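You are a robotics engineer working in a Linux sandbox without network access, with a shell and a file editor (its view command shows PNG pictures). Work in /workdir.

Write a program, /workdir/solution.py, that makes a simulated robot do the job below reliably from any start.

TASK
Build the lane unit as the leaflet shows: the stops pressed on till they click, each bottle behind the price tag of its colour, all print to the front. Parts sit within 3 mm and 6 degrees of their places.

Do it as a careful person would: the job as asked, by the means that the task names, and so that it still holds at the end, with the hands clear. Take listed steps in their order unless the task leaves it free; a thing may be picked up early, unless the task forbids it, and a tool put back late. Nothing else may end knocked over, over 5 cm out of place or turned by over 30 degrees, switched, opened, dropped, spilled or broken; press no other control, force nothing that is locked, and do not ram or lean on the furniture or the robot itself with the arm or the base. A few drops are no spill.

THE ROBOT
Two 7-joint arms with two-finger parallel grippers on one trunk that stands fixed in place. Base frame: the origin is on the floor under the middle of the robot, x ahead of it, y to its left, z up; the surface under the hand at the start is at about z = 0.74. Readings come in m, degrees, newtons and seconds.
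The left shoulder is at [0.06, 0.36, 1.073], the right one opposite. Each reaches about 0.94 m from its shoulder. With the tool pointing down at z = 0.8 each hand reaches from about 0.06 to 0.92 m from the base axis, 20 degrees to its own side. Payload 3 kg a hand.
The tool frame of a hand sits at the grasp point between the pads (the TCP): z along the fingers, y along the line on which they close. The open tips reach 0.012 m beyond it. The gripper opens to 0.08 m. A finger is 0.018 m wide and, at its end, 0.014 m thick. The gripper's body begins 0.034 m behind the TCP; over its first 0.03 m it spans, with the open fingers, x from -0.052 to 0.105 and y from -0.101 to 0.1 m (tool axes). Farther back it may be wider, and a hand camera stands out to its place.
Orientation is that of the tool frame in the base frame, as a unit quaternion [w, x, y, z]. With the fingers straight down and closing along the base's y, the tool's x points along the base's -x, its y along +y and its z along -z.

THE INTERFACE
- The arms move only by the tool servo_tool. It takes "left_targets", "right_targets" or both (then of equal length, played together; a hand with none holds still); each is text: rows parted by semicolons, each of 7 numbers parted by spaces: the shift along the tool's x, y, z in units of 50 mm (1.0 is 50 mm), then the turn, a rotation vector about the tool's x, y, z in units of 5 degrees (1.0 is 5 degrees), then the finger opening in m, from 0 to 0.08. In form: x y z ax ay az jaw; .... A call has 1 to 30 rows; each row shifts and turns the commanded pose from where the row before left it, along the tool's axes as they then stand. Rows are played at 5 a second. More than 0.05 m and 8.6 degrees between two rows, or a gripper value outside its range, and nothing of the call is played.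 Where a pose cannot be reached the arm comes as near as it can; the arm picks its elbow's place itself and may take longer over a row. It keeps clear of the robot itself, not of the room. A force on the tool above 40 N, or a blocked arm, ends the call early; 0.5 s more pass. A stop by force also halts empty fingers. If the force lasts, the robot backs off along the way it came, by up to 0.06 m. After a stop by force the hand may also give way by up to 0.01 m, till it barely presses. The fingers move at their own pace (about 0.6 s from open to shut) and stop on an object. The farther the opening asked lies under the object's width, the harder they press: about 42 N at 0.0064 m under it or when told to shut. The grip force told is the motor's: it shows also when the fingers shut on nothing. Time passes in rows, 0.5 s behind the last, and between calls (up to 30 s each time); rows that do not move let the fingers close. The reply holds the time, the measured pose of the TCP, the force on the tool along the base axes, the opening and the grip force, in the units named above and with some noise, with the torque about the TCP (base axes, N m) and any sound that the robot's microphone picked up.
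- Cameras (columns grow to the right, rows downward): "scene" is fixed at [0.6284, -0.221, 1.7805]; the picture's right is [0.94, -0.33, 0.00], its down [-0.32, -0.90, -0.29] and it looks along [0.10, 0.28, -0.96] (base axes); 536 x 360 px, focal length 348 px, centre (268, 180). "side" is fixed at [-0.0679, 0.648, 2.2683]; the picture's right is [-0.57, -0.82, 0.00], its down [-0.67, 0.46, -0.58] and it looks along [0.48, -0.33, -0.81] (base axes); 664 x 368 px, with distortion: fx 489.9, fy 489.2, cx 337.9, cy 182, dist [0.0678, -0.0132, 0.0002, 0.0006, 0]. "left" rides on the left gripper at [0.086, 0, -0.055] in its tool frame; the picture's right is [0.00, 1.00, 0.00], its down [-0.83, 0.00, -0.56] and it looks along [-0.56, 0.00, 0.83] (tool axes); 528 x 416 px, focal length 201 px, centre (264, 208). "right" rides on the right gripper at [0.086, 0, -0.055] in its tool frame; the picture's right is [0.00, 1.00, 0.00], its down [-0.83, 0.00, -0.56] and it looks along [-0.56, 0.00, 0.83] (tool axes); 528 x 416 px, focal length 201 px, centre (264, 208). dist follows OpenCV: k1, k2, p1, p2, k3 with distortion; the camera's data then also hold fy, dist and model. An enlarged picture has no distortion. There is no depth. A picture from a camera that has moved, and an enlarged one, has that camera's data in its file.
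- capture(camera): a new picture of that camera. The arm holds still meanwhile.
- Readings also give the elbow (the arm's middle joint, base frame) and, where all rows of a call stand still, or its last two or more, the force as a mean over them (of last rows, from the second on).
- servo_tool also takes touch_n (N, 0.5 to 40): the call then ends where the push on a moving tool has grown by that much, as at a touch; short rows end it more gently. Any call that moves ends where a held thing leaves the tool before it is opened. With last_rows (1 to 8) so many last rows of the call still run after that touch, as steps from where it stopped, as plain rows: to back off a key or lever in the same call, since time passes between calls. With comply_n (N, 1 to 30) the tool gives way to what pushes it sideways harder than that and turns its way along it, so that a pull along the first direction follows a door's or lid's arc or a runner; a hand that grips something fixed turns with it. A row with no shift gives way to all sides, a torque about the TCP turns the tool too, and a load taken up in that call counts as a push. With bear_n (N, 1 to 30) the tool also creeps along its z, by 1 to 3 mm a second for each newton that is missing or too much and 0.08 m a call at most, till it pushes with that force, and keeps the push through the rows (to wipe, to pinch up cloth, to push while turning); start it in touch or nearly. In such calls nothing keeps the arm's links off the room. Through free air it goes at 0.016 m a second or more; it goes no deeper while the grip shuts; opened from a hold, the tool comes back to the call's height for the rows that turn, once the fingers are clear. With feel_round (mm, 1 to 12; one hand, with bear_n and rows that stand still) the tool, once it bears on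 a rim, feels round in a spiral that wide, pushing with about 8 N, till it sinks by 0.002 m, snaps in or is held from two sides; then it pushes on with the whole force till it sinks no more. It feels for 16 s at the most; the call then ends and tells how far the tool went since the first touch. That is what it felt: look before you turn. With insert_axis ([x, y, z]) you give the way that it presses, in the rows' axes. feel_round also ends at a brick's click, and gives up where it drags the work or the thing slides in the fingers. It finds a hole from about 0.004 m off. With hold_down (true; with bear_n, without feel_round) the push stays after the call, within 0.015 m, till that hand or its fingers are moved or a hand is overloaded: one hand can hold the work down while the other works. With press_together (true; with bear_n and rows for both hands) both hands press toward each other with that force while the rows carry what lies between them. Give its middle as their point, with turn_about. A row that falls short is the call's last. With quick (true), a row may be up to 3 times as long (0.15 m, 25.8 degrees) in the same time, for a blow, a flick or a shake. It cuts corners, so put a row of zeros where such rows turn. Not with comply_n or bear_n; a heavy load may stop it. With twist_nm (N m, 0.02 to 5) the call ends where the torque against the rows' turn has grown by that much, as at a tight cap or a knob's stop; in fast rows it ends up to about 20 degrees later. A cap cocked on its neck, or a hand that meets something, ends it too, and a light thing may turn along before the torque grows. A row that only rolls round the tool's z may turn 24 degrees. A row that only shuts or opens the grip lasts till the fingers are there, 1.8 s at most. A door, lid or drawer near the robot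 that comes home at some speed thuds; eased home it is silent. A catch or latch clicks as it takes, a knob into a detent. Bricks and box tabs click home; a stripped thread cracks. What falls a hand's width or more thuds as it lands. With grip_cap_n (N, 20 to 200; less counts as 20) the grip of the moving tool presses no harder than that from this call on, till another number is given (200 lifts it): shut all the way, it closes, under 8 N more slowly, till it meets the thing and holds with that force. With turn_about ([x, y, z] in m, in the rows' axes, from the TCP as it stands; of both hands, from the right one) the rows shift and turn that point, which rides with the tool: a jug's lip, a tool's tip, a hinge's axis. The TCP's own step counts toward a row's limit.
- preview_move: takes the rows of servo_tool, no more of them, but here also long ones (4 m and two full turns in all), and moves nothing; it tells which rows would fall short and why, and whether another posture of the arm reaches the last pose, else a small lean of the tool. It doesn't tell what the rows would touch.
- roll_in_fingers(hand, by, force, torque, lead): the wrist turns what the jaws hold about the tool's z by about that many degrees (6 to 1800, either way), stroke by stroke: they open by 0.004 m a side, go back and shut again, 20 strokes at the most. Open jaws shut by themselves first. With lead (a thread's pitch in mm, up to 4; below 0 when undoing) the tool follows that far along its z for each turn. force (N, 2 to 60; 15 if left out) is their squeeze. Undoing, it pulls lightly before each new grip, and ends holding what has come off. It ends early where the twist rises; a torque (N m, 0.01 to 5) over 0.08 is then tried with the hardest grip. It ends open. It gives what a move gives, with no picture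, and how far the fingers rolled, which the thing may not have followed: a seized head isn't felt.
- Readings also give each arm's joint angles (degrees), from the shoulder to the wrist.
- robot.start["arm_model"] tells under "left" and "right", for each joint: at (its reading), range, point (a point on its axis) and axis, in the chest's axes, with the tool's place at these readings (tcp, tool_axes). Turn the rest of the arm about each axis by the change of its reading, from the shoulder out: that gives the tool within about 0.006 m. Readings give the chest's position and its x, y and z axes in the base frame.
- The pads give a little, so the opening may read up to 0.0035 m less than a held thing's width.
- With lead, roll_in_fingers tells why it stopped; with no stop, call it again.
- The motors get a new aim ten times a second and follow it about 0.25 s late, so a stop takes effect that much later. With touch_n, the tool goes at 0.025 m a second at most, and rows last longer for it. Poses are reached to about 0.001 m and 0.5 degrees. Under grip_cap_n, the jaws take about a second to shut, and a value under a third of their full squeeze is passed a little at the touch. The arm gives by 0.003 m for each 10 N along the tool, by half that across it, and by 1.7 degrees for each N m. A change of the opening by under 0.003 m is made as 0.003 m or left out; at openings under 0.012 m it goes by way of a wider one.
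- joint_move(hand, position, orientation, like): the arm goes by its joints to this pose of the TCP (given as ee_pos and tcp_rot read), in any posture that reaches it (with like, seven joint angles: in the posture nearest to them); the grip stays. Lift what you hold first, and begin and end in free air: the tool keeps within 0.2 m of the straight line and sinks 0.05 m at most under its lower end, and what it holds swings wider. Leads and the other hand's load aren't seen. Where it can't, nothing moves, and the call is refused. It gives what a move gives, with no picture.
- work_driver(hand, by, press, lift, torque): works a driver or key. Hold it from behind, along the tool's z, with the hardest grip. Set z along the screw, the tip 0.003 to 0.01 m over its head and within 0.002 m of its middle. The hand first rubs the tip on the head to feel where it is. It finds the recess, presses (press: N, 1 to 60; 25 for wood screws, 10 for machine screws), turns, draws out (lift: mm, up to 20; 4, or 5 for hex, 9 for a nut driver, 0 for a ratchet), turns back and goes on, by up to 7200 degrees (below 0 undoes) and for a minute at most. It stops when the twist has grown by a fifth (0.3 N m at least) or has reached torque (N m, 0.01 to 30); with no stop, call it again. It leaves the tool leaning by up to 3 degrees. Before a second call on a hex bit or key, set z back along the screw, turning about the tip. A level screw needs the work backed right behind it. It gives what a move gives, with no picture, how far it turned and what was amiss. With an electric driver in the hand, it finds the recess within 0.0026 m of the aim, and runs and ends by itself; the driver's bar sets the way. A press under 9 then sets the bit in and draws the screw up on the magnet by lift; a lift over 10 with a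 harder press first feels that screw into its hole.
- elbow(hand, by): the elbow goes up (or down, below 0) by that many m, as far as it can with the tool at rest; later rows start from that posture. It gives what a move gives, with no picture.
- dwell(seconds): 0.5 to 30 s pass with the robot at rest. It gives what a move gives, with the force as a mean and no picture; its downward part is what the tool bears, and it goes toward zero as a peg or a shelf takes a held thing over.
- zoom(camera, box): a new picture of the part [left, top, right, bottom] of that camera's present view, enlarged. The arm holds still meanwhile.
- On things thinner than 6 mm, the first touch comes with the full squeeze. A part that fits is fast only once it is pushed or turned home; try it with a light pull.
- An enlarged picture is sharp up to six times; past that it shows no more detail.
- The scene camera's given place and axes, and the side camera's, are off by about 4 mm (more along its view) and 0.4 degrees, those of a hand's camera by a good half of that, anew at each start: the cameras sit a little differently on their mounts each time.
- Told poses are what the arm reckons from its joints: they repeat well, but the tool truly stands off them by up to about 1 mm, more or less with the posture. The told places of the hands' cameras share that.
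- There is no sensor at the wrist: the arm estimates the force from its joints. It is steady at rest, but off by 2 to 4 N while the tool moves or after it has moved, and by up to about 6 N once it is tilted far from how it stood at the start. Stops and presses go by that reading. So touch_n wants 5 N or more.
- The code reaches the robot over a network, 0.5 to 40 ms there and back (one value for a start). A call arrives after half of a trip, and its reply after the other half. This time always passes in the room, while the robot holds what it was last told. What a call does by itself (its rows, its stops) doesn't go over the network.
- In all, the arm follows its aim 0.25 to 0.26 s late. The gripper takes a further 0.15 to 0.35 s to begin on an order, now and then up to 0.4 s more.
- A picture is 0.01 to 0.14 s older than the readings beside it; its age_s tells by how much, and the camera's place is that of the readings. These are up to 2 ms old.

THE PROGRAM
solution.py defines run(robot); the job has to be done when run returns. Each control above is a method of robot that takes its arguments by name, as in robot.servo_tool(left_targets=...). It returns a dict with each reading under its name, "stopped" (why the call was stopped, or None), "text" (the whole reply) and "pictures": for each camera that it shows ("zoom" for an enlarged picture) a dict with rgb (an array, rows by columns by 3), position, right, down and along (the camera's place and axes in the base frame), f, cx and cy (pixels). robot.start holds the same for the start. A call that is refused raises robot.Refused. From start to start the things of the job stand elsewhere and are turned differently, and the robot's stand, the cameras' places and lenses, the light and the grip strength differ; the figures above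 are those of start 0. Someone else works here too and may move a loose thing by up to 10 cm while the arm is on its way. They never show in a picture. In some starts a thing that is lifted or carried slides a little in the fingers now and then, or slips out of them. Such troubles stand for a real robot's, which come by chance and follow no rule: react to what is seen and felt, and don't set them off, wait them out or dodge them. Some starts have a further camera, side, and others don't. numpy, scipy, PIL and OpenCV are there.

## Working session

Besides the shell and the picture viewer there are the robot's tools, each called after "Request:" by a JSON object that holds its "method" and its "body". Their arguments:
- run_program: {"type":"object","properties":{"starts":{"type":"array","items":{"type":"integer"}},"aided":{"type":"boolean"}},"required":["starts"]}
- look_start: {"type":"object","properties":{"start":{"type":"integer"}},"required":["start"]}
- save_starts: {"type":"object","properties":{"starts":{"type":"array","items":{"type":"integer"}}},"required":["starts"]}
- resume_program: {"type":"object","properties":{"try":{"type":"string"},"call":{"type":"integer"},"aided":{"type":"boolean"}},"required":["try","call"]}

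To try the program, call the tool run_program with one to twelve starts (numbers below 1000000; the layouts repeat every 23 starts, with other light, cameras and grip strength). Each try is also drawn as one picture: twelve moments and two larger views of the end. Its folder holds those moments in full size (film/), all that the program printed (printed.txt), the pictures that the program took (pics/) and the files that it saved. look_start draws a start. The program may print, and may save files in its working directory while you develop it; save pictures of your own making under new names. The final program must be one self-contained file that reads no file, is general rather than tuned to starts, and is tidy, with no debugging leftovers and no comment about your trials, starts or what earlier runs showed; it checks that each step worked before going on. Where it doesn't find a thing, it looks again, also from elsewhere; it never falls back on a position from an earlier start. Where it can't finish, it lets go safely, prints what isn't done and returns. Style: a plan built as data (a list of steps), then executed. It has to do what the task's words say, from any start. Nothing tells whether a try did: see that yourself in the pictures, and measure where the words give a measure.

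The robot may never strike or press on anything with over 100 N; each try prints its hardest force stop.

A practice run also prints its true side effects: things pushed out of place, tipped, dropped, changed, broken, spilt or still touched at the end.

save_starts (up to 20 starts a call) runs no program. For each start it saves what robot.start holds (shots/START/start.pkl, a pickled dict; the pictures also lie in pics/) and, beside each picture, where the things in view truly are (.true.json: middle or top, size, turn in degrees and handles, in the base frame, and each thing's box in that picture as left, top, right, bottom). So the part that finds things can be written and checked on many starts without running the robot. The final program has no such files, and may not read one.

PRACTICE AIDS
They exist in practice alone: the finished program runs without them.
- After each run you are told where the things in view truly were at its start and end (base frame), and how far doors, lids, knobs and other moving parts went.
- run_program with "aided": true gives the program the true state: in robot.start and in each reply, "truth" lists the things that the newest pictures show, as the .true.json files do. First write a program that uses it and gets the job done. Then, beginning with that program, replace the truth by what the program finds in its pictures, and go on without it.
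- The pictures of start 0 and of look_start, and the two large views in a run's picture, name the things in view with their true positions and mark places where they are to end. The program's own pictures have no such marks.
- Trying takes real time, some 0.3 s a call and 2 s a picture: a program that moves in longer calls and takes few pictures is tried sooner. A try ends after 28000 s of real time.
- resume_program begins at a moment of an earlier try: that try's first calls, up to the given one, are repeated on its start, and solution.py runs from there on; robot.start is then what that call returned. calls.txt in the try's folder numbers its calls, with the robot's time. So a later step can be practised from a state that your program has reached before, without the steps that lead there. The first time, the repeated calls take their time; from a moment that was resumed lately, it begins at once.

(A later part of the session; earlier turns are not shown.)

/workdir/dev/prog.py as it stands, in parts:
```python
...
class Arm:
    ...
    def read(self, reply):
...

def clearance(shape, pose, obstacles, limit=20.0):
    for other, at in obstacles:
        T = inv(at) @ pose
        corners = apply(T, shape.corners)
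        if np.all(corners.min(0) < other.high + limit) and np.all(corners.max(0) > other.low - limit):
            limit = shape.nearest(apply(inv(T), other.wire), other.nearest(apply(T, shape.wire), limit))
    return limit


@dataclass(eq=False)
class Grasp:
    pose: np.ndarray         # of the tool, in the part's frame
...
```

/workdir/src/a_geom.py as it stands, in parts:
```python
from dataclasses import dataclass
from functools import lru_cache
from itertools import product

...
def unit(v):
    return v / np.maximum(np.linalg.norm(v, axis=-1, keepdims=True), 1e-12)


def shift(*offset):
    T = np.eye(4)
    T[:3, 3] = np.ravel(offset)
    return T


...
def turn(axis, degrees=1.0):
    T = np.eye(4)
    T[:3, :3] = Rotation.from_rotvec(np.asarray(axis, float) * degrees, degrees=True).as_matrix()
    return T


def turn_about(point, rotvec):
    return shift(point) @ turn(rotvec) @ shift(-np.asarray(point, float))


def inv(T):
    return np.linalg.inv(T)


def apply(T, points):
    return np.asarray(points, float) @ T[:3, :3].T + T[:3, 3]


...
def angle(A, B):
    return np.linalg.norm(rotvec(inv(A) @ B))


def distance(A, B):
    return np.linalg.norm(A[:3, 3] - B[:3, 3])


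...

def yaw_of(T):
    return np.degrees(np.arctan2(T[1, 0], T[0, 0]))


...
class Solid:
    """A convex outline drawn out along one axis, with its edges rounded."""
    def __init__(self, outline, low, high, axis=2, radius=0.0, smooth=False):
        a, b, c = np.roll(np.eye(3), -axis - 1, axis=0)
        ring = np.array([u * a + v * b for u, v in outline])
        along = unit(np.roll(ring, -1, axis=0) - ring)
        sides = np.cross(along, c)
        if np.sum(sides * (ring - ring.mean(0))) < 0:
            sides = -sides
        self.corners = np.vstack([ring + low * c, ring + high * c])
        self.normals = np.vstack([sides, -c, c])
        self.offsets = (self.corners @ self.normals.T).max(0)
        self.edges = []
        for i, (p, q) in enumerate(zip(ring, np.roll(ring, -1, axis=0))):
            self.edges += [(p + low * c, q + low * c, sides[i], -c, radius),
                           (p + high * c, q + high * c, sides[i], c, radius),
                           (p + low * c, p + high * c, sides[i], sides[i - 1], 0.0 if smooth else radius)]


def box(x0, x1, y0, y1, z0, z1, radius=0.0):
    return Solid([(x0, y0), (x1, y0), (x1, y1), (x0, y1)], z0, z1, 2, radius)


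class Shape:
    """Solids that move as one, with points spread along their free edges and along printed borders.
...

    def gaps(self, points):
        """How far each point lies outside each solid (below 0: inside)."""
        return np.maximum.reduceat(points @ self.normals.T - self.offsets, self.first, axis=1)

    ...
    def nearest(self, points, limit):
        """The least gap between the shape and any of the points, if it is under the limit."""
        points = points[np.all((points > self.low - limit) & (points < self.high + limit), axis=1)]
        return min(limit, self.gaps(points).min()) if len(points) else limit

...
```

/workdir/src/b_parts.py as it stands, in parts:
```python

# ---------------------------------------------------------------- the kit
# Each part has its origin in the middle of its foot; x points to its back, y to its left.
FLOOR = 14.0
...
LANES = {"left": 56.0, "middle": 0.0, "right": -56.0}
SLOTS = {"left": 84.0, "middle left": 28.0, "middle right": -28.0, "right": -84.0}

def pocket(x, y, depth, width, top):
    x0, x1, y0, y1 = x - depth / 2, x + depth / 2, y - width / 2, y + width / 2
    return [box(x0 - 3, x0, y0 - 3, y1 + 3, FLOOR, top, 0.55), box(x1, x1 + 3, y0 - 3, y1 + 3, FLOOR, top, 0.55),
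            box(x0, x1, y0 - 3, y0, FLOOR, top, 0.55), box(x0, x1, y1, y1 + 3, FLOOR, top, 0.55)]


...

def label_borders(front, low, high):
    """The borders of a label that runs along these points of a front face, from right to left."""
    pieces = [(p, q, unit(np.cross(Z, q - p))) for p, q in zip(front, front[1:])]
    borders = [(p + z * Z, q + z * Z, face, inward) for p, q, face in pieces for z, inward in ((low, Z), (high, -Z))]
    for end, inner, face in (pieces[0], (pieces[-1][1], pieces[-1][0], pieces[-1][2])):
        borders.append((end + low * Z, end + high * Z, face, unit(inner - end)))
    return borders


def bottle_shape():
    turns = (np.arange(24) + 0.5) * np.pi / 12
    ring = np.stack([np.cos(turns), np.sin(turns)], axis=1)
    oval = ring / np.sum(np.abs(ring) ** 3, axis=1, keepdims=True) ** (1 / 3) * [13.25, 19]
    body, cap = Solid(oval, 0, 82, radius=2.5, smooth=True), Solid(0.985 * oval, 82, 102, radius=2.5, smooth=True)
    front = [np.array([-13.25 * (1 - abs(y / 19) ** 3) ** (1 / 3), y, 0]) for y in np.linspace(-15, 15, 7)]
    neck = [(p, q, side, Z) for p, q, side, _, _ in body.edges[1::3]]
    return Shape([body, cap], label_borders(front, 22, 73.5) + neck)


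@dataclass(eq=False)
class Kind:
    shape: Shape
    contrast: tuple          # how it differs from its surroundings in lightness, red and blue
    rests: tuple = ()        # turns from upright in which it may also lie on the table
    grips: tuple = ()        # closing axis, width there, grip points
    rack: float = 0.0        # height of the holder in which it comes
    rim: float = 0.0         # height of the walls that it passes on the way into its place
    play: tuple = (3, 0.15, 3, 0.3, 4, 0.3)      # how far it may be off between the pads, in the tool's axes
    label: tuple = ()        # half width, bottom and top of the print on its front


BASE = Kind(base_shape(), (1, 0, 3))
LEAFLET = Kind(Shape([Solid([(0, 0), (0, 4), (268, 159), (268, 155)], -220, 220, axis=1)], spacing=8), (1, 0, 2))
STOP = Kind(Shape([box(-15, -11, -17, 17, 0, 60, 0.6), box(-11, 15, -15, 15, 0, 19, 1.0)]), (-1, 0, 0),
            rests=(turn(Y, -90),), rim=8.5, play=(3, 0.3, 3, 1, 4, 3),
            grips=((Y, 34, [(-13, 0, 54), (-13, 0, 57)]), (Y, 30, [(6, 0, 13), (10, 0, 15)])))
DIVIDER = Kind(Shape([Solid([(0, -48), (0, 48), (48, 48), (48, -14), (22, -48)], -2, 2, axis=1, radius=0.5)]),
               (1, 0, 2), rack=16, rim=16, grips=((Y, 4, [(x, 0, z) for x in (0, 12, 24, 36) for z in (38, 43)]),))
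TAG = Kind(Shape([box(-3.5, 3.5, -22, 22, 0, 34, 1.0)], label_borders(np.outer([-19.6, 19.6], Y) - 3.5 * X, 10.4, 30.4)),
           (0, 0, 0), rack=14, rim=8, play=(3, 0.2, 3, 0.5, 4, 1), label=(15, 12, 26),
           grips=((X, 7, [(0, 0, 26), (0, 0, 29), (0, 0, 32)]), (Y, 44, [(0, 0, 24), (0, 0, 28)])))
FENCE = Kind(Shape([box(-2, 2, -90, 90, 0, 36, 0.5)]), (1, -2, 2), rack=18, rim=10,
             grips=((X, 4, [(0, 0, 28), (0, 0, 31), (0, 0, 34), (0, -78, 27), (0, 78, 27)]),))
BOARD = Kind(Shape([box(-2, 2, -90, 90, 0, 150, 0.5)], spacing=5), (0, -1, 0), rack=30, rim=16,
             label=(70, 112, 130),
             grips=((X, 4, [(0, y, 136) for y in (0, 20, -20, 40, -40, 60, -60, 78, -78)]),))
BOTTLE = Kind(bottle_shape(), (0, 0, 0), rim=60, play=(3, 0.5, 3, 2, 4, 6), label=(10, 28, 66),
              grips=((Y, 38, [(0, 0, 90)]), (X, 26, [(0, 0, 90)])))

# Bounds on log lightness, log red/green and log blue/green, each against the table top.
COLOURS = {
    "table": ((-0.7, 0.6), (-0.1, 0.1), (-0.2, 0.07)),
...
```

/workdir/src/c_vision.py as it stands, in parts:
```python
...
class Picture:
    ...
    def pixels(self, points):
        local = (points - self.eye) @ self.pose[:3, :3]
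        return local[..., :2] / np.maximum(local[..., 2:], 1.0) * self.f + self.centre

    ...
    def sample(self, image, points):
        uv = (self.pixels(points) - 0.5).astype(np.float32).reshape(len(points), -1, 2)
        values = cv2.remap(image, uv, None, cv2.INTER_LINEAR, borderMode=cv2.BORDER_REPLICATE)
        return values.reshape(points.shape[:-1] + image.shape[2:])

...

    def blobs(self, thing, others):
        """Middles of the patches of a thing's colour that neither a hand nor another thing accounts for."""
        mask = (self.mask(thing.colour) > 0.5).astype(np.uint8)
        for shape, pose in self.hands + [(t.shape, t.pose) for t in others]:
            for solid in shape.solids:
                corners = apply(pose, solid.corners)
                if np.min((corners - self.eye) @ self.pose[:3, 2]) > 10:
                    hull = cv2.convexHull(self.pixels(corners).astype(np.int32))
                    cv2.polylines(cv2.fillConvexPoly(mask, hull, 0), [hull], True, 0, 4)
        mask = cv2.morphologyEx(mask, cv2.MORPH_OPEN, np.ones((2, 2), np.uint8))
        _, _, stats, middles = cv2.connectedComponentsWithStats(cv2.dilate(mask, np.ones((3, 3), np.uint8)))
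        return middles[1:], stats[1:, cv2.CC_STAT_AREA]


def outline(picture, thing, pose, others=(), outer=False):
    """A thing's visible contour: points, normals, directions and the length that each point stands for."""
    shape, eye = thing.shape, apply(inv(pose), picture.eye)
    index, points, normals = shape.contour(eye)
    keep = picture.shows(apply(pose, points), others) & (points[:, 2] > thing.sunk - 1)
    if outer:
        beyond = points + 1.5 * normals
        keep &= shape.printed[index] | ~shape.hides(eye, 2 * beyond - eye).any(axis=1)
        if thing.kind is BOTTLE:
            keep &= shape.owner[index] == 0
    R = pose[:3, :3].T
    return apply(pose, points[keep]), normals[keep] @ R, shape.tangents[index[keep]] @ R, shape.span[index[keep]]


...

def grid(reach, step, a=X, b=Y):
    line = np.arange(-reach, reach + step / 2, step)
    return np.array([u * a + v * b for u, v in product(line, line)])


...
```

```bash
cd /workdir && cp -r src /tmp/src_v1 && python3 - <<'E'
def sub(f,a,b,n=1):
    s=open(f).read(); assert s.count(a)>=1,(f,a); open(f,'w').write(s.replace(a,b) if n==0 else s.replace(a,b,n))
def cut(f,a,b,new):
    s=open(f).read(); i=s.index(a); j=s.index(b,i) if b else len(s); open(f,'w').write(s[:i]+new+s[j:])
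f='src/a_geom.py'
sub(f,'from functools import lru_cache\nfrom itertools import product','from functools import cached_property, lru_cache\nfrom itertools import islice, product')
cut(f,'        self.edges = []','\n\ndef box','''        self.edges, self.triangles = [], []
        for i, (p, q) in enumerate(zip(ring, np.roll(ring, -1, axis=0))):
            p0, q0, m0, p1, q1, m1 = (point + level * c for level in (low, high) for point in (p, q, ring.mean(0)))
            self.edges += [(p0, q0, sides[i], -c, radius), (p1, q1, sides[i], c, radius),
                           (p0, p1, sides[i], sides[i - 1], 0.0 if smooth else radius)]
            self.triangles += [(p0, q0, q1, sides[i]), (p0, q1, p1, sides[i]), (p0, q0, m0, -c), (p1, q1, m1, c)]
''')
sub(f,'''    def gaps(self''','''    @cached_property
    def skin(self):
        """Points strewn over the surface, and their normals."""
        triangles, random = np.vstack([s.triangles for s in self.solids]), np.random.default_rng(0)
        areas = np.linalg.norm(np.cross(triangles[:, 1] - triangles[:, 0], triangles[:, 2] - triangles[:, 0]), axis=1)
        triangles = random.choice(triangles, 1500, p=areas / areas.sum())
        points = np.einsum("nk,nkd->nd", random.dirichlet([1, 1, 1], len(triangles)), triangles[:, :3])
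        free = self.gaps(points + 0.5 * triangles[:, 3]).min(1) > 0
        return points[free], triangles[free, 3]

    def gaps(self''')
sub(f,'''def yaw_of(T):
    return np.degrees(np.arctan2(T[1, 0], T[0, 0]))
''','''def levelled(T):
    """The same pose turned the least way that makes one of its axes upright."""
    axis = T[:3, np.abs(T[2, :3]).argmax()]
    tilt = np.cross(axis * np.sign(axis[2]), Z)
    return turn_about(T[:3, 3], unit(tilt) * np.degrees(np.arcsin(np.linalg.norm(tilt)))) @ T


def distinct(poses, count):
    """The first few poses that differ clearly from one another."""
    kept = []
    for pose in poses:
        if all(angle(pose, other) > 25 or distance(pose, other) > 15 for other in kept):
            kept.append(pose)
        if len(kept) == count:
            break
    return kept
''')
s=open(f).read()+'''

def clearance(shape, pose, obstacles, limit=20.0):
    """The least gap between a shape and the obstacles, if it is under the limit."""
    for other, at in obstacles:
        T = inv(at) @ pose
        corners = apply(T, shape.corners)
        if np.all(corners.min(0) < other.high + limit) and np.all(corners.max(0) > other.low - limit):
            limit = shape.nearest(apply(inv(T), other.wire), other.nearest(apply(T, shape.wire), limit))
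    return limit
'''
open(f,'w').write(s)

f='src/b_parts.py'
cut(f,'def pocket','def label_borders','''def pocket(x, y, depth, width, bottom, top, wall=3):
    x0, x1, y0, y1 = x - depth / 2, x + depth / 2, y - width / 2, y + width / 2
    return [box(*sides, bottom, top, 0.55) for sides in (
        (x0 - wall, x0, y0 - wall, y1 + wall), (x1, x1 + wall, y0 - wall, y1 + wall),
        (x0, x1, y0 - wall, y0), (x0, x1, y1, y1 + wall))]


def base_shape():
    solids = [box(-70, 70, -95, 95, 0, 1.1), box(-79, 79, -105, 105, 1.1, FLOOR, 1.0),
              *pocket(-41, 0, 5, 181, FLOOR, 24), *pocket(67.5, 0, 5, 181, FLOOR, 30)]
    for y in LANES.values():
        solids += [*pocket(-67, y, 8, 45, FLOOR, 22), box(5.6, 15.6, y - 5, y + 5, FLOOR, 22.5, 1.7)]
    for y, side in product(SLOTS.values(), (-4, 4)):
        solids.append(box(-35.5, 62, y + side - 1.5, y + side + 1.5, FLOOR, 24, 0.55))
    return Shape(solids, spacing=5)


''')
cut(f,'def bottle_shape','# Bounds on log','''def bottle_shape():
    turns = (np.arange(24) + 0.5) * np.pi / 12
    ring = np.stack([np.cos(turns), np.sin(turns)], axis=1)
    oval = ring / np.sum(np.abs(ring) ** 2.8, axis=1, keepdims=True) ** (1 / 2.8) * [13, 19]
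    body, cap = Solid(oval, 0, 82, radius=2.5, smooth=True), Solid(0.99 * oval, 82, 102, radius=2.5, smooth=True)
    front = [np.array([-13 * (1 - abs(y / 19) ** 2.8) ** (1 / 2.8), y, 0]) for y in np.linspace(-15, 15, 7)]
    neck = [(p, q, side, Z) for p, q, side, _, _ in body.edges[1::3]]
    return Shape([body, cap], label_borders(front, 23.6, 73.8) + neck)


@dataclass
class Grip:
    axis: np.ndarray         # along which the jaws close
    width: float
    points: list             # the best first
    depth: float = 0.0       # how far beyond the TCP the points lie
    spare: bool = False      # only for a part that has fallen


@dataclass(eq=False)
class Kind:
    shape: Shape
    contrast: tuple = (0, 0, 0)      # how it differs from its surroundings in lightness, red and blue
    grips: tuple = ()
    rests: tuple = ()        # turns from upright in which it may also come
    twins: tuple = ()        # axes of the half turns that leave its outline as it is
    rack: float = 0.0        # depth of the holder in which it comes
    rim: float = 0.0         # height of the walls that it passes on the way into its place
    play: tuple = (3, 0.15, 3, 0.3, 4, 0.3)      # how far it may be off between the pads, in the tool's axes
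    label: tuple = (0, 0, 0)         # half width, bottom and top of the print on its front
    cap: float = np.inf      # the height above which it has another colour

    @cached_property
    def plain(self):
        """Which points of the skin have the part's own colour."""
        (points, normals), (half, low, high) = self.shape.skin, self.label
        _, y, z = points.T
        return (z < self.cap) & ~((normals[:, 0] < -0.5) & (np.abs(y) < half) & (z > low) & (z < high))


BASE = Kind(base_shape(), (1, 0, 3))
LEAFLET = Kind(Shape([Solid([(0, 0), (0, 4), (268, 159), (268, 155)], -220, 220, axis=1)], spacing=8), (1, 0, 2))
STOP = Kind(Shape([box(-15, -11, -17, 17, 0, 60, 0.6), box(-11, 15, -15, 15, 0, 19, 1.0)]), (-1, 0, 0),
            (Grip(Y, 34, [(-13, 0, 54), (-13, 0, 57)]), Grip(Y, 30, [(6, 0, 13), (10, 0, 15)]),
             Grip(Y, 34, [(-13, 0, 44)], spare=True), Grip(X, 30, [(0, y, 11) for y in (0, 6, -6)], spare=True),
             Grip(X, 4, [(-13, 0, 50)], spare=True)),
            rests=(turn(Y, -90),), rim=8.5, play=(3, 0.3, 3, 1, 4, 3))
DIVIDER = Kind(Shape([Solid([(0, -48), (0, 48), (48, 48), (48, -14), (22, -48)], -2, 2, axis=1, radius=0.5)]),
               (1, 0, 2),
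               (Grip(Y, 4, [(x, 0, z) for x in (0, 12, 24, 36) for z in (38, 43)]),
                Grip(Y, 4, [(38, 0, 24), (-36, 0, 14), (-22, 0, 28), (0, 0, 10), (36, 0, 10)], spare=True),
                *(Grip(Z, 48, [(x, 0, 24) for x in (16, 36, -4)], depth, True) for depth in (7, 11.5))),
               rack=10, rim=16)
TAG = Kind(Shape([box(-3.5, 3.5, -22, 22, 0, 34, 1.0)],
                 label_borders(np.outer([-19.6, 19.6], Y) - 3.5 * X, 10.4, 30.4)), (0, 0, 0),
           (Grip(X, 7, [(0, 0, 26), (0, 0, 29), (0, 0, 32)]), Grip(Y, 44, [(0, 0, 24), (0, 0, 28)]),
            Grip(X, 7, [(0, 0, 7), (0, 14, 17), (0, -14, 17)], spare=True), Grip(Z, 34, [(0, 0, 17)], 10, True),
            *(Grip(Y, 44, [(0, 0, 17)], depth, True) for depth in (10, 14))),
           twins=(X, Y, Z), rack=8, rim=8, play=(3, 0.2, 3, 0.5, 4, 1), label=(19, 10.5, 30))
FENCE = Kind(Shape([box(-2, 2, -90, 90, 0, 36, 0.5)]), (1, -2, 2),
             (Grip(X, 4, [(0, 0, 28), (0, 0, 31), (0, 0, 34), (0, -78, 27), (0, 78, 27)]),
              Grip(X, 4, [(0, y, z) for y in (40, -40, 78, -78) for z in (27, 10)], spare=True),
              *(Grip(Z, 36, [(0, y, 18) for y in (45, -45, 0, 75, -75)], depth, True) for depth in (7, 11.5))),
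             twins=(X, Y, Z), rack=12, rim=10)
BOARD = Kind(Shape([box(-2, 2, -90, 90, 0, 150, 0.5)], spacing=5), (0, -1, 0),
             (Grip(X, 4, [(0, y, 136) for y in (0, 20, -20, 40, -40, 60, -60, 76, -76)]),
              Grip(X, 4, [(0, y, z) for y in (76, -76) for z in (100, 60, 14)] + [(0, 0, 14)], spare=True)),
             twins=(Z,), rack=24, rim=16, label=(70, 112, 130))
BOTTLE = Kind(bottle_shape(), (0, 0, 0),
              (Grip(Y, 38, [(0, 0, 90)]), Grip(X, 26, [(0, 0, 90)]),
               *(Grip(axis, width, [(0, 0, z) for z in (70, 50)], 4, True) for axis, width in ((Y, 38), (X, 26)))),
              twins=(X, Y, Z), rim=60, play=(3, 0.5, 3, 2, 4, 6), label=(13, 25, 72), cap=82)

''')
cut(f,'@dataclass(eq=False)\nclass Thing','# -------','''@dataclass(eq=False)
class Thing:
    kind: Kind
    colour: str
    pose: np.ndarray = None      # None while it is not known where it is
    was: np.ndarray = None       # its last pose before it was lost
    seat: np.ndarray = None      # its pose on the base, once it is built in
    sunk: float = 0.0            # how much of its foot a rack hides
    faced: bool = False          # whether it is known which way round its print is

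    @property
    def shape(self):
        return self.kind.shape

    @property
    def middle(self):
        return apply(self.pose, self.shape.middle)

    @property
    def corners(self):
        return apply(self.pose, self.shape.corners)

    def lose(self):
        self.was = self.was if self.pose is None else self.pose
        self.pose, self.seat, self.sunk, self.faced = None, None, 0.0, False


def bodies(things):
    return [(thing.shape, thing.pose) for thing in things]


''')

f='src/c_vision.py'
cut(f,'    def blobs','\n\ndef outline','''    def covered(self, shapes):
        """The pixels that these shapes cover."""
        mask = np.zeros(self.size[::-1], np.uint8)
        for shape, pose in shapes:
            for solid in shape.solids:
                corners = apply(pose, solid.corners)
                if np.min((corners - self.eye) @ self.pose[:3, 2]) > 10:
                    hull = cv2.convexHull(self.pixels(corners).astype(np.int32))
                    cv2.polylines(cv2.fillConvexPoly(mask, hull, 1), [hull], True, 1, 4)
        return mask > 0

    def blobs(self, thing, others):
        """Middles and areas of the patches of a thing's colour that no hand or other thing accounts for."""
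        mask = ((self.mask(thing.colour) > 0.5) & ~self.covered(self.hands + bodies(others))).astype(np.uint8)
        mask = cv2.morphologyEx(mask, cv2.MORPH_OPEN, np.ones((2, 2), np.uint8))
        _, _, stats, middles = cv2.connectedComponentsWithStats(cv2.dilate(mask, np.ones((3, 3), np.uint8)))
        return middles[1:], stats[1:, cv2.CC_STAT_AREA]

    def evidence(self, thing, others):
        """How much each pixel speaks for (up to 1) or against (down to -1) the thing being there."""
        gain = 2 * self.mask(thing.colour) - 1
        gain[self.covered(bodies(t for t in others if t.kind is not BASE)) & (gain < 0)] *= 0.4
        gain[self.covered(self.hands + bodies(t for t in others if t.colour == thing.colour or t.kind is LEAFLET))] = 0
        gain[[0, -1]], gain[:, [0, -1]] = 0, 0
        return gain
''')
sub(f,'''def grid(''','''def tumble(pictures, gains, kind, places, floor):
    """Poses in any attitude near these places, by how much evidence their silhouettes cover; the best first."""
    random, shape = np.random.default_rng(0), kind.shape
    points, normals = (values[kind.plain][:200] for values in shape.skin)

    def rated(R, middles):
        middles[:, 2] = np.maximum(middles[:, 2], floor - (R[:, 2] @ (shape.corners - shape.middle).T).min(1))
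        spots, outward = (points - shape.middle) @ R.mT + middles[:, None], normals @ R.mT
        return sum(np.sum(picture.sample(gain, spots) * np.maximum(outward @ unit(picture.eye - middles)[..., None], 0)[..., 0], 1)
                   for picture, gain in zip(pictures, gains))

    R, middles = Rotation.random(2000, rng=random).as_matrix(), random.choice(places, 2000)
    scores = rated(R, middles)
    for count, rounds, size in ((2000, 3, 25), (600, 12, 15), (200, 30, 8), (60, 60, 3)):
        R, middles, scores = (values[np.argsort(-scores)[:count]] for values in (R, middles, scores))
        for _ in range(rounds):
            steps = random.normal(0, size, (count, 6)) * random.random((count, 1))
            turned = Rotation.from_rotvec(steps[:, :3], degrees=True).as_matrix() @ R
            moved = middles + steps[:, 3:] * shape.extent / 80
            better = (new := rated(turned, moved)) > scores
            R[better], middles[better], scores[better] = turned[better], moved[better], new[better]
    return [shift(middles[k]) @ turn(Rotation.from_matrix(R[k]).as_rotvec(degrees=True)) @ shift(-shape.middle)
            for k in np.argsort(-scores)]


def grid(''')
E
python3 -c "import numpy,scipy,sys,cv2;print(numpy.__version__,scipy.__version__,sys.version,cv2.__version__)"; head -5 runs/012_start1/log.txt >/dev/null; grep -h "numpy\|site-packages" runs/*/printed.txt | head -3
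```

```text
2.3.5 1.16.1 3.13.15 (main, Aug  5 2026, 12:25:43) [GCC 15.3.0] 4.12.0
```

```bash
cd /workdir && ls -la . src dev && wc -l src/* && cat src/a_geom.py
```

```text
.:
total 104
drwxr-xr-x  8 agent agent  4096 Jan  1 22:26 .
drwxr-xr-x 22 root  root   4096 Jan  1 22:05 ..
drwxr-xr-x  2 agent agent  4096 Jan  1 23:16 dev
drwxr-xr-x  2 agent agent  4096 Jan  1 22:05 pics
drwxr-xr-x 24 agent agent  4096 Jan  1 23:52 runs
drwxr-xr-x 25 agent agent  4096 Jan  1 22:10 shots
-rw-r--r--  1 agent agent 72780 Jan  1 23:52 solution.py
drwxr-xr-x  2 agent agent  4096 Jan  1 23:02 src
drwxr-xr-x  3 agent agent  4096 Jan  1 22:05 start0

dev:
total 112
drwxr-xr-x 2 agent agent  4096 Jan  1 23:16 .
drwxr-xr-x 8 agent agent  4096 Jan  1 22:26 ..
-rw-r--r-- 1 agent agent  3392 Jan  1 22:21 base.py
-rw-r--r-- 1 agent agent   336 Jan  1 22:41 build.py
-rw-r--r-- 1 agent agent  6694 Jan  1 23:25 hooks.py
-rwxr-xr-x 1 agent agent   412 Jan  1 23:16 lg
-rw-r--r-- 1 agent agent   515 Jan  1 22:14 mont.py
-rw-r--r-- 1 agent agent  2795 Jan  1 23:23 offline.py
-rw-r--r-- 1 agent agent  4073 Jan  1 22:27 pfit.py
-rw-r--r-- 1 agent agent 64501 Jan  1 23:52 prog.py
-rw-r--r-- 1 agent agent   278 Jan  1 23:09 resume.py
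-rw-r--r-- 1 agent agent  2312 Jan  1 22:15 tools.py

src:
total 92
drwxr-xr-x 2 agent agent  4096 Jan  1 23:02 .
drwxr-xr-x 8 agent agent  4096 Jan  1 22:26 ..
-rw-r--r-- 1 agent agent  8128 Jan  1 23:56 a_geom.py
-rw-r--r-- 1 agent agent  9632 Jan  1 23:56 b_parts.py
-rw-r--r-- 1 agent agent 13947 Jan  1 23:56 c_vision.py
-rw-r--r-- 1 agent agent  9391 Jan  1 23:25 d_scene.py
-rw-r--r-- 1 agent agent  7277 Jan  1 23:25 e_arm.py
-rw-r--r-- 1 agent agent  9636 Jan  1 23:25 f_plan.py
-rw-r--r-- 1 agent agent 10072 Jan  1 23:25 g_cell.py
-rw-r--r-- 1 agent agent  2765 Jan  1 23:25 h_steps.py
  191 src/a_geom.py
  182 src/b_parts.py
  271 src/c_vision.py
  174 src/d_scene.py
  158 src/e_arm.py
  198 src/f_plan.py
  215 src/g_cell.py
   72 src/h_steps.py
 1461 total
from dataclasses import dataclass
from functools import cached_property, lru_cache
from itertools import islice, product

import cv2
import numpy as np
from scipy.spatial.transform import Rotation

# Lengths are in mm and angles in degrees; poses are 4 x 4 matrices in the robot's base frame.
X, Y, Z = np.eye(3)


# ---------------------------------------------------------------- poses

def unit(v):
    return v / np.maximum(np.linalg.norm(v, axis=-1, keepdims=True), 1e-12)


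def shift(*offset):
    T = np.eye(4)
    T[:3, 3] = np.ravel(offset)
    return T


def raised(pose, height):
    return shift(0, 0, height) @ pose


def turn(axis, degrees=1.0):
    T = np.eye(4)
    T[:3, :3] = Rotation.from_rotvec(np.asarray(axis, float) * degrees, degrees=True).as_matrix()
    return T


def turn_about(point, rotvec):
    return shift(point) @ turn(rotvec) @ shift(-np.asarray(point, float))


def inv(T):
    return np.linalg.inv(T)


def apply(T, points):
    return np.asarray(points, float) @ T[:3, :3].T + T[:3, 3]


def rotvec(T):
    return Rotation.from_matrix(T[:3, :3]).as_rotvec(degrees=True)


def angle(A, B):
    return np.linalg.norm(rotvec(inv(A) @ B))


def distance(A, B):
    return np.linalg.norm(A[:3, 3] - B[:3, 3])


def between(A, B, part):
    return shift(part * (B[:3, 3] - A[:3, 3])) @ A @ turn(rotvec(inv(A) @ B), part)


def levelled(T):
    """The same pose turned the least way that makes one of its axes upright."""
    axis = T[:3, np.abs(T[2, :3]).argmax()]
    tilt = np.cross(axis * np.sign(axis[2]), Z)
    return turn_about(T[:3, 3], unit(tilt) * np.degrees(np.arcsin(np.linalg.norm(tilt)))) @ T


def distinct(poses, count):
    """The first few poses that differ clearly from one another."""
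    kept = []
    for pose in poses:
        if all(angle(pose, other) > 25 or distance(pose, other) > 15 for other in kept):
            kept.append(pose)
        if len(kept) == count:
            break
    return kept


# ---------------------------------------------------------------- shapes

class Solid:
    """A convex outline drawn out along one axis, with its edges rounded."""

    def __init__(self, outline, low, high, axis=2, radius=0.0, smooth=False):
        a, b, c = np.roll(np.eye(3), -axis - 1, axis=0)
        ring = np.array([u * a + v * b for u, v in outline])
        along = unit(np.roll(ring, -1, axis=0) - ring)
        sides = np.cross(along, c)
        if np.sum(sides * (ring - ring.mean(0))) < 0:
            sides = -sides
        self.corners = np.vstack([ring + low * c, ring + high * c])
        self.normals = np.vstack([sides, -c, c])
        self.offsets = (self.corners @ self.normals.T).max(0)
        self.edges, self.triangles = [], []
        for i, (p, q) in enumerate(zip(ring, np.roll(ring, -1, axis=0))):
            p0, q0, m0, p1, q1, m1 = (point + level * c for level in (low, high) for point in (p, q, ring.mean(0)))
            self.edges += [(p0, q0, sides[i], -c, radius), (p1, q1, sides[i], c, radius),
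                           (p0, p1, sides[i], sides[i - 1], 0.0 if smooth else radius)]
            self.triangles += [(p0, q0, q1, sides[i]), (p0, q1, p1, sides[i]), (p0, q0, m0, -c), (p1, q1, m1, c)]


def box(x0, x1, y0, y1, z0, z1, radius=0.0):
    return Solid([(x0, y0), (x1, y0), (x1, y1), (x0, y1)], z0, z1, 2, radius)


class Shape:
    """Solids that move as one, with points spread along their free edges and along printed borders.

    A border is given by its ends, the normal of its face and the direction in which the body's colour ends.
    """

    def __init__(self, solids, borders=(), spacing=3.0):
        self.solids = solids
        self.normals = np.vstack([s.normals for s in solids])
        self.offsets = np.concatenate([s.offsets for s in solids])
        self.first = np.cumsum([0] + [len(s.offsets) for s in solids[:-1]])
        self.corners = np.vstack([s.corners for s in solids])
        self.low, self.high = self.corners.min(0), self.corners.max(0)
        self.middle = (self.low + self.high) / 2
        self.extent = np.linalg.norm(self.high - self.middle)
        lines = [(*edge, k, False) for k, solid in enumerate(solids) for edge in solid.edges]
        rows = []
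        for p, q, na, nb, radius, owner, printed in lines + [(*border, 0.0, 0, True) for border in borders]:
            length = np.linalg.norm(q - p)
            count = max(1, round(length / spacing))
            for t in (np.arange(count) + 0.5) / count:
                rows.append([*(p + t * (q - p)), *(q - p) / length, *na, *nb, radius, length / count, owner, printed])
        rows = np.array(rows)
        self.wire = rows[:, :3]
        gaps = self.gaps(self.wire)
        gaps[np.arange(len(rows)), rows[:, 14].astype(int)] = np.inf
        rows = rows[(gaps.min(1) > 0.3) | (rows[:, 15] > 0)]
        self.points, self.tangents, self.face_a, self.face_b = np.split(rows[:, :12], 4, axis=1)
        self.radius, self.span = rows[:, 12], rows[:, 13]
        self.owner, self.printed = rows[:, 14].astype(int), rows[:, 15] > 0

    @cached_property
    def skin(self):
        """Points strewn over the surface, and their normals."""
        triangles, random = np.vstack([s.triangles for s in self.solids]), np.random.default_rng(0)
        areas = np.linalg.norm(np.cross(triangles[:, 1] - triangles[:, 0], triangles[:, 2] - triangles[:, 0]), axis=1)
        triangles = random.choice(triangles, 1500, p=areas / areas.sum())
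        points = np.einsum("nk,nkd->nd", random.dirichlet([1, 1, 1], len(triangles)), triangles[:, :3])
        free = self.gaps(points + 0.5 * triangles[:, 3]).min(1) > 0
        return points[free], triangles[free, 3]

    def gaps(self, points):
        """How far each point lies outside each solid (below 0: inside)."""
        return np.maximum.reduceat(points @ self.normals.T - self.offsets, self.first, axis=1)

    def hides(self, eye, points, grow=0.0):
        """Which solids the sight lines from the eye to the points pass through."""
        start = self.normals @ eye - self.offsets - grow
        rate = (points - eye) @ self.normals.T
        rate[np.abs(rate) < 1e-9] = 1e-9
        t = -start / rate
        enter = np.maximum.reduceat(np.where(rate < 0, t, 0.0), self.first, axis=1)
        leave = np.minimum.reduceat(np.where(rate > 0, t, 1.0), self.first, axis=1)
        return np.maximum(enter, 0.0) < np.minimum(leave, 1.0)

    def nearest(self, points, limit):
        """The least gap between the shape and any of the points, if it is under the limit."""
        points = points[np.all((points > self.low - limit) & (points < self.high + limit), axis=1)]
        return min(limit, self.gaps(points).min()) if len(points) else limit

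    def contour(self, eye):
        """The visible silhouettes and borders: indices, points and outward normals."""
        a, b, radius = self.face_a, self.face_b, self.radius[:, None]
        core = self.points - radius * (a + b) / (1 + np.sum(a * b, axis=1, keepdims=True))
        sight = unit(core - eye)
        slant_a, slant_b = np.sum(a * sight, axis=1), np.sum(b * sight, axis=1)
        index = np.flatnonzero(np.where(self.printed, slant_a < -0.25, slant_a * slant_b < 0))
        normals = unit(np.cross(self.tangents[index], sight[index]))
        normals *= np.sign(np.sum(normals * (a * ~self.printed[:, None] + b)[index], axis=1, keepdims=True))
        points = core[index] + radius[index] * normals
        hidden = self.hides(eye, points + 0.3 * a[index] * self.printed[index, None])
        hidden[np.arange(len(index)), self.owner[index]] = False
        free = ~hidden.any(axis=1)
        return index[free], points[free], normals[free]


def clearance(shape, pose, obstacles, limit=20.0):
    """The least gap between a shape and the obstacles, if it is under the limit."""
    for other, at in obstacles:
        T = inv(at) @ pose
        corners = apply(T, shape.corners)
        if np.all(corners.min(0) < other.high + limit) and np.all(corners.max(0) > other.low - limit):
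            limit = shape.nearest(apply(inv(T), other.wire), other.nearest(apply(T, shape.wire), limit))
    return limit
```

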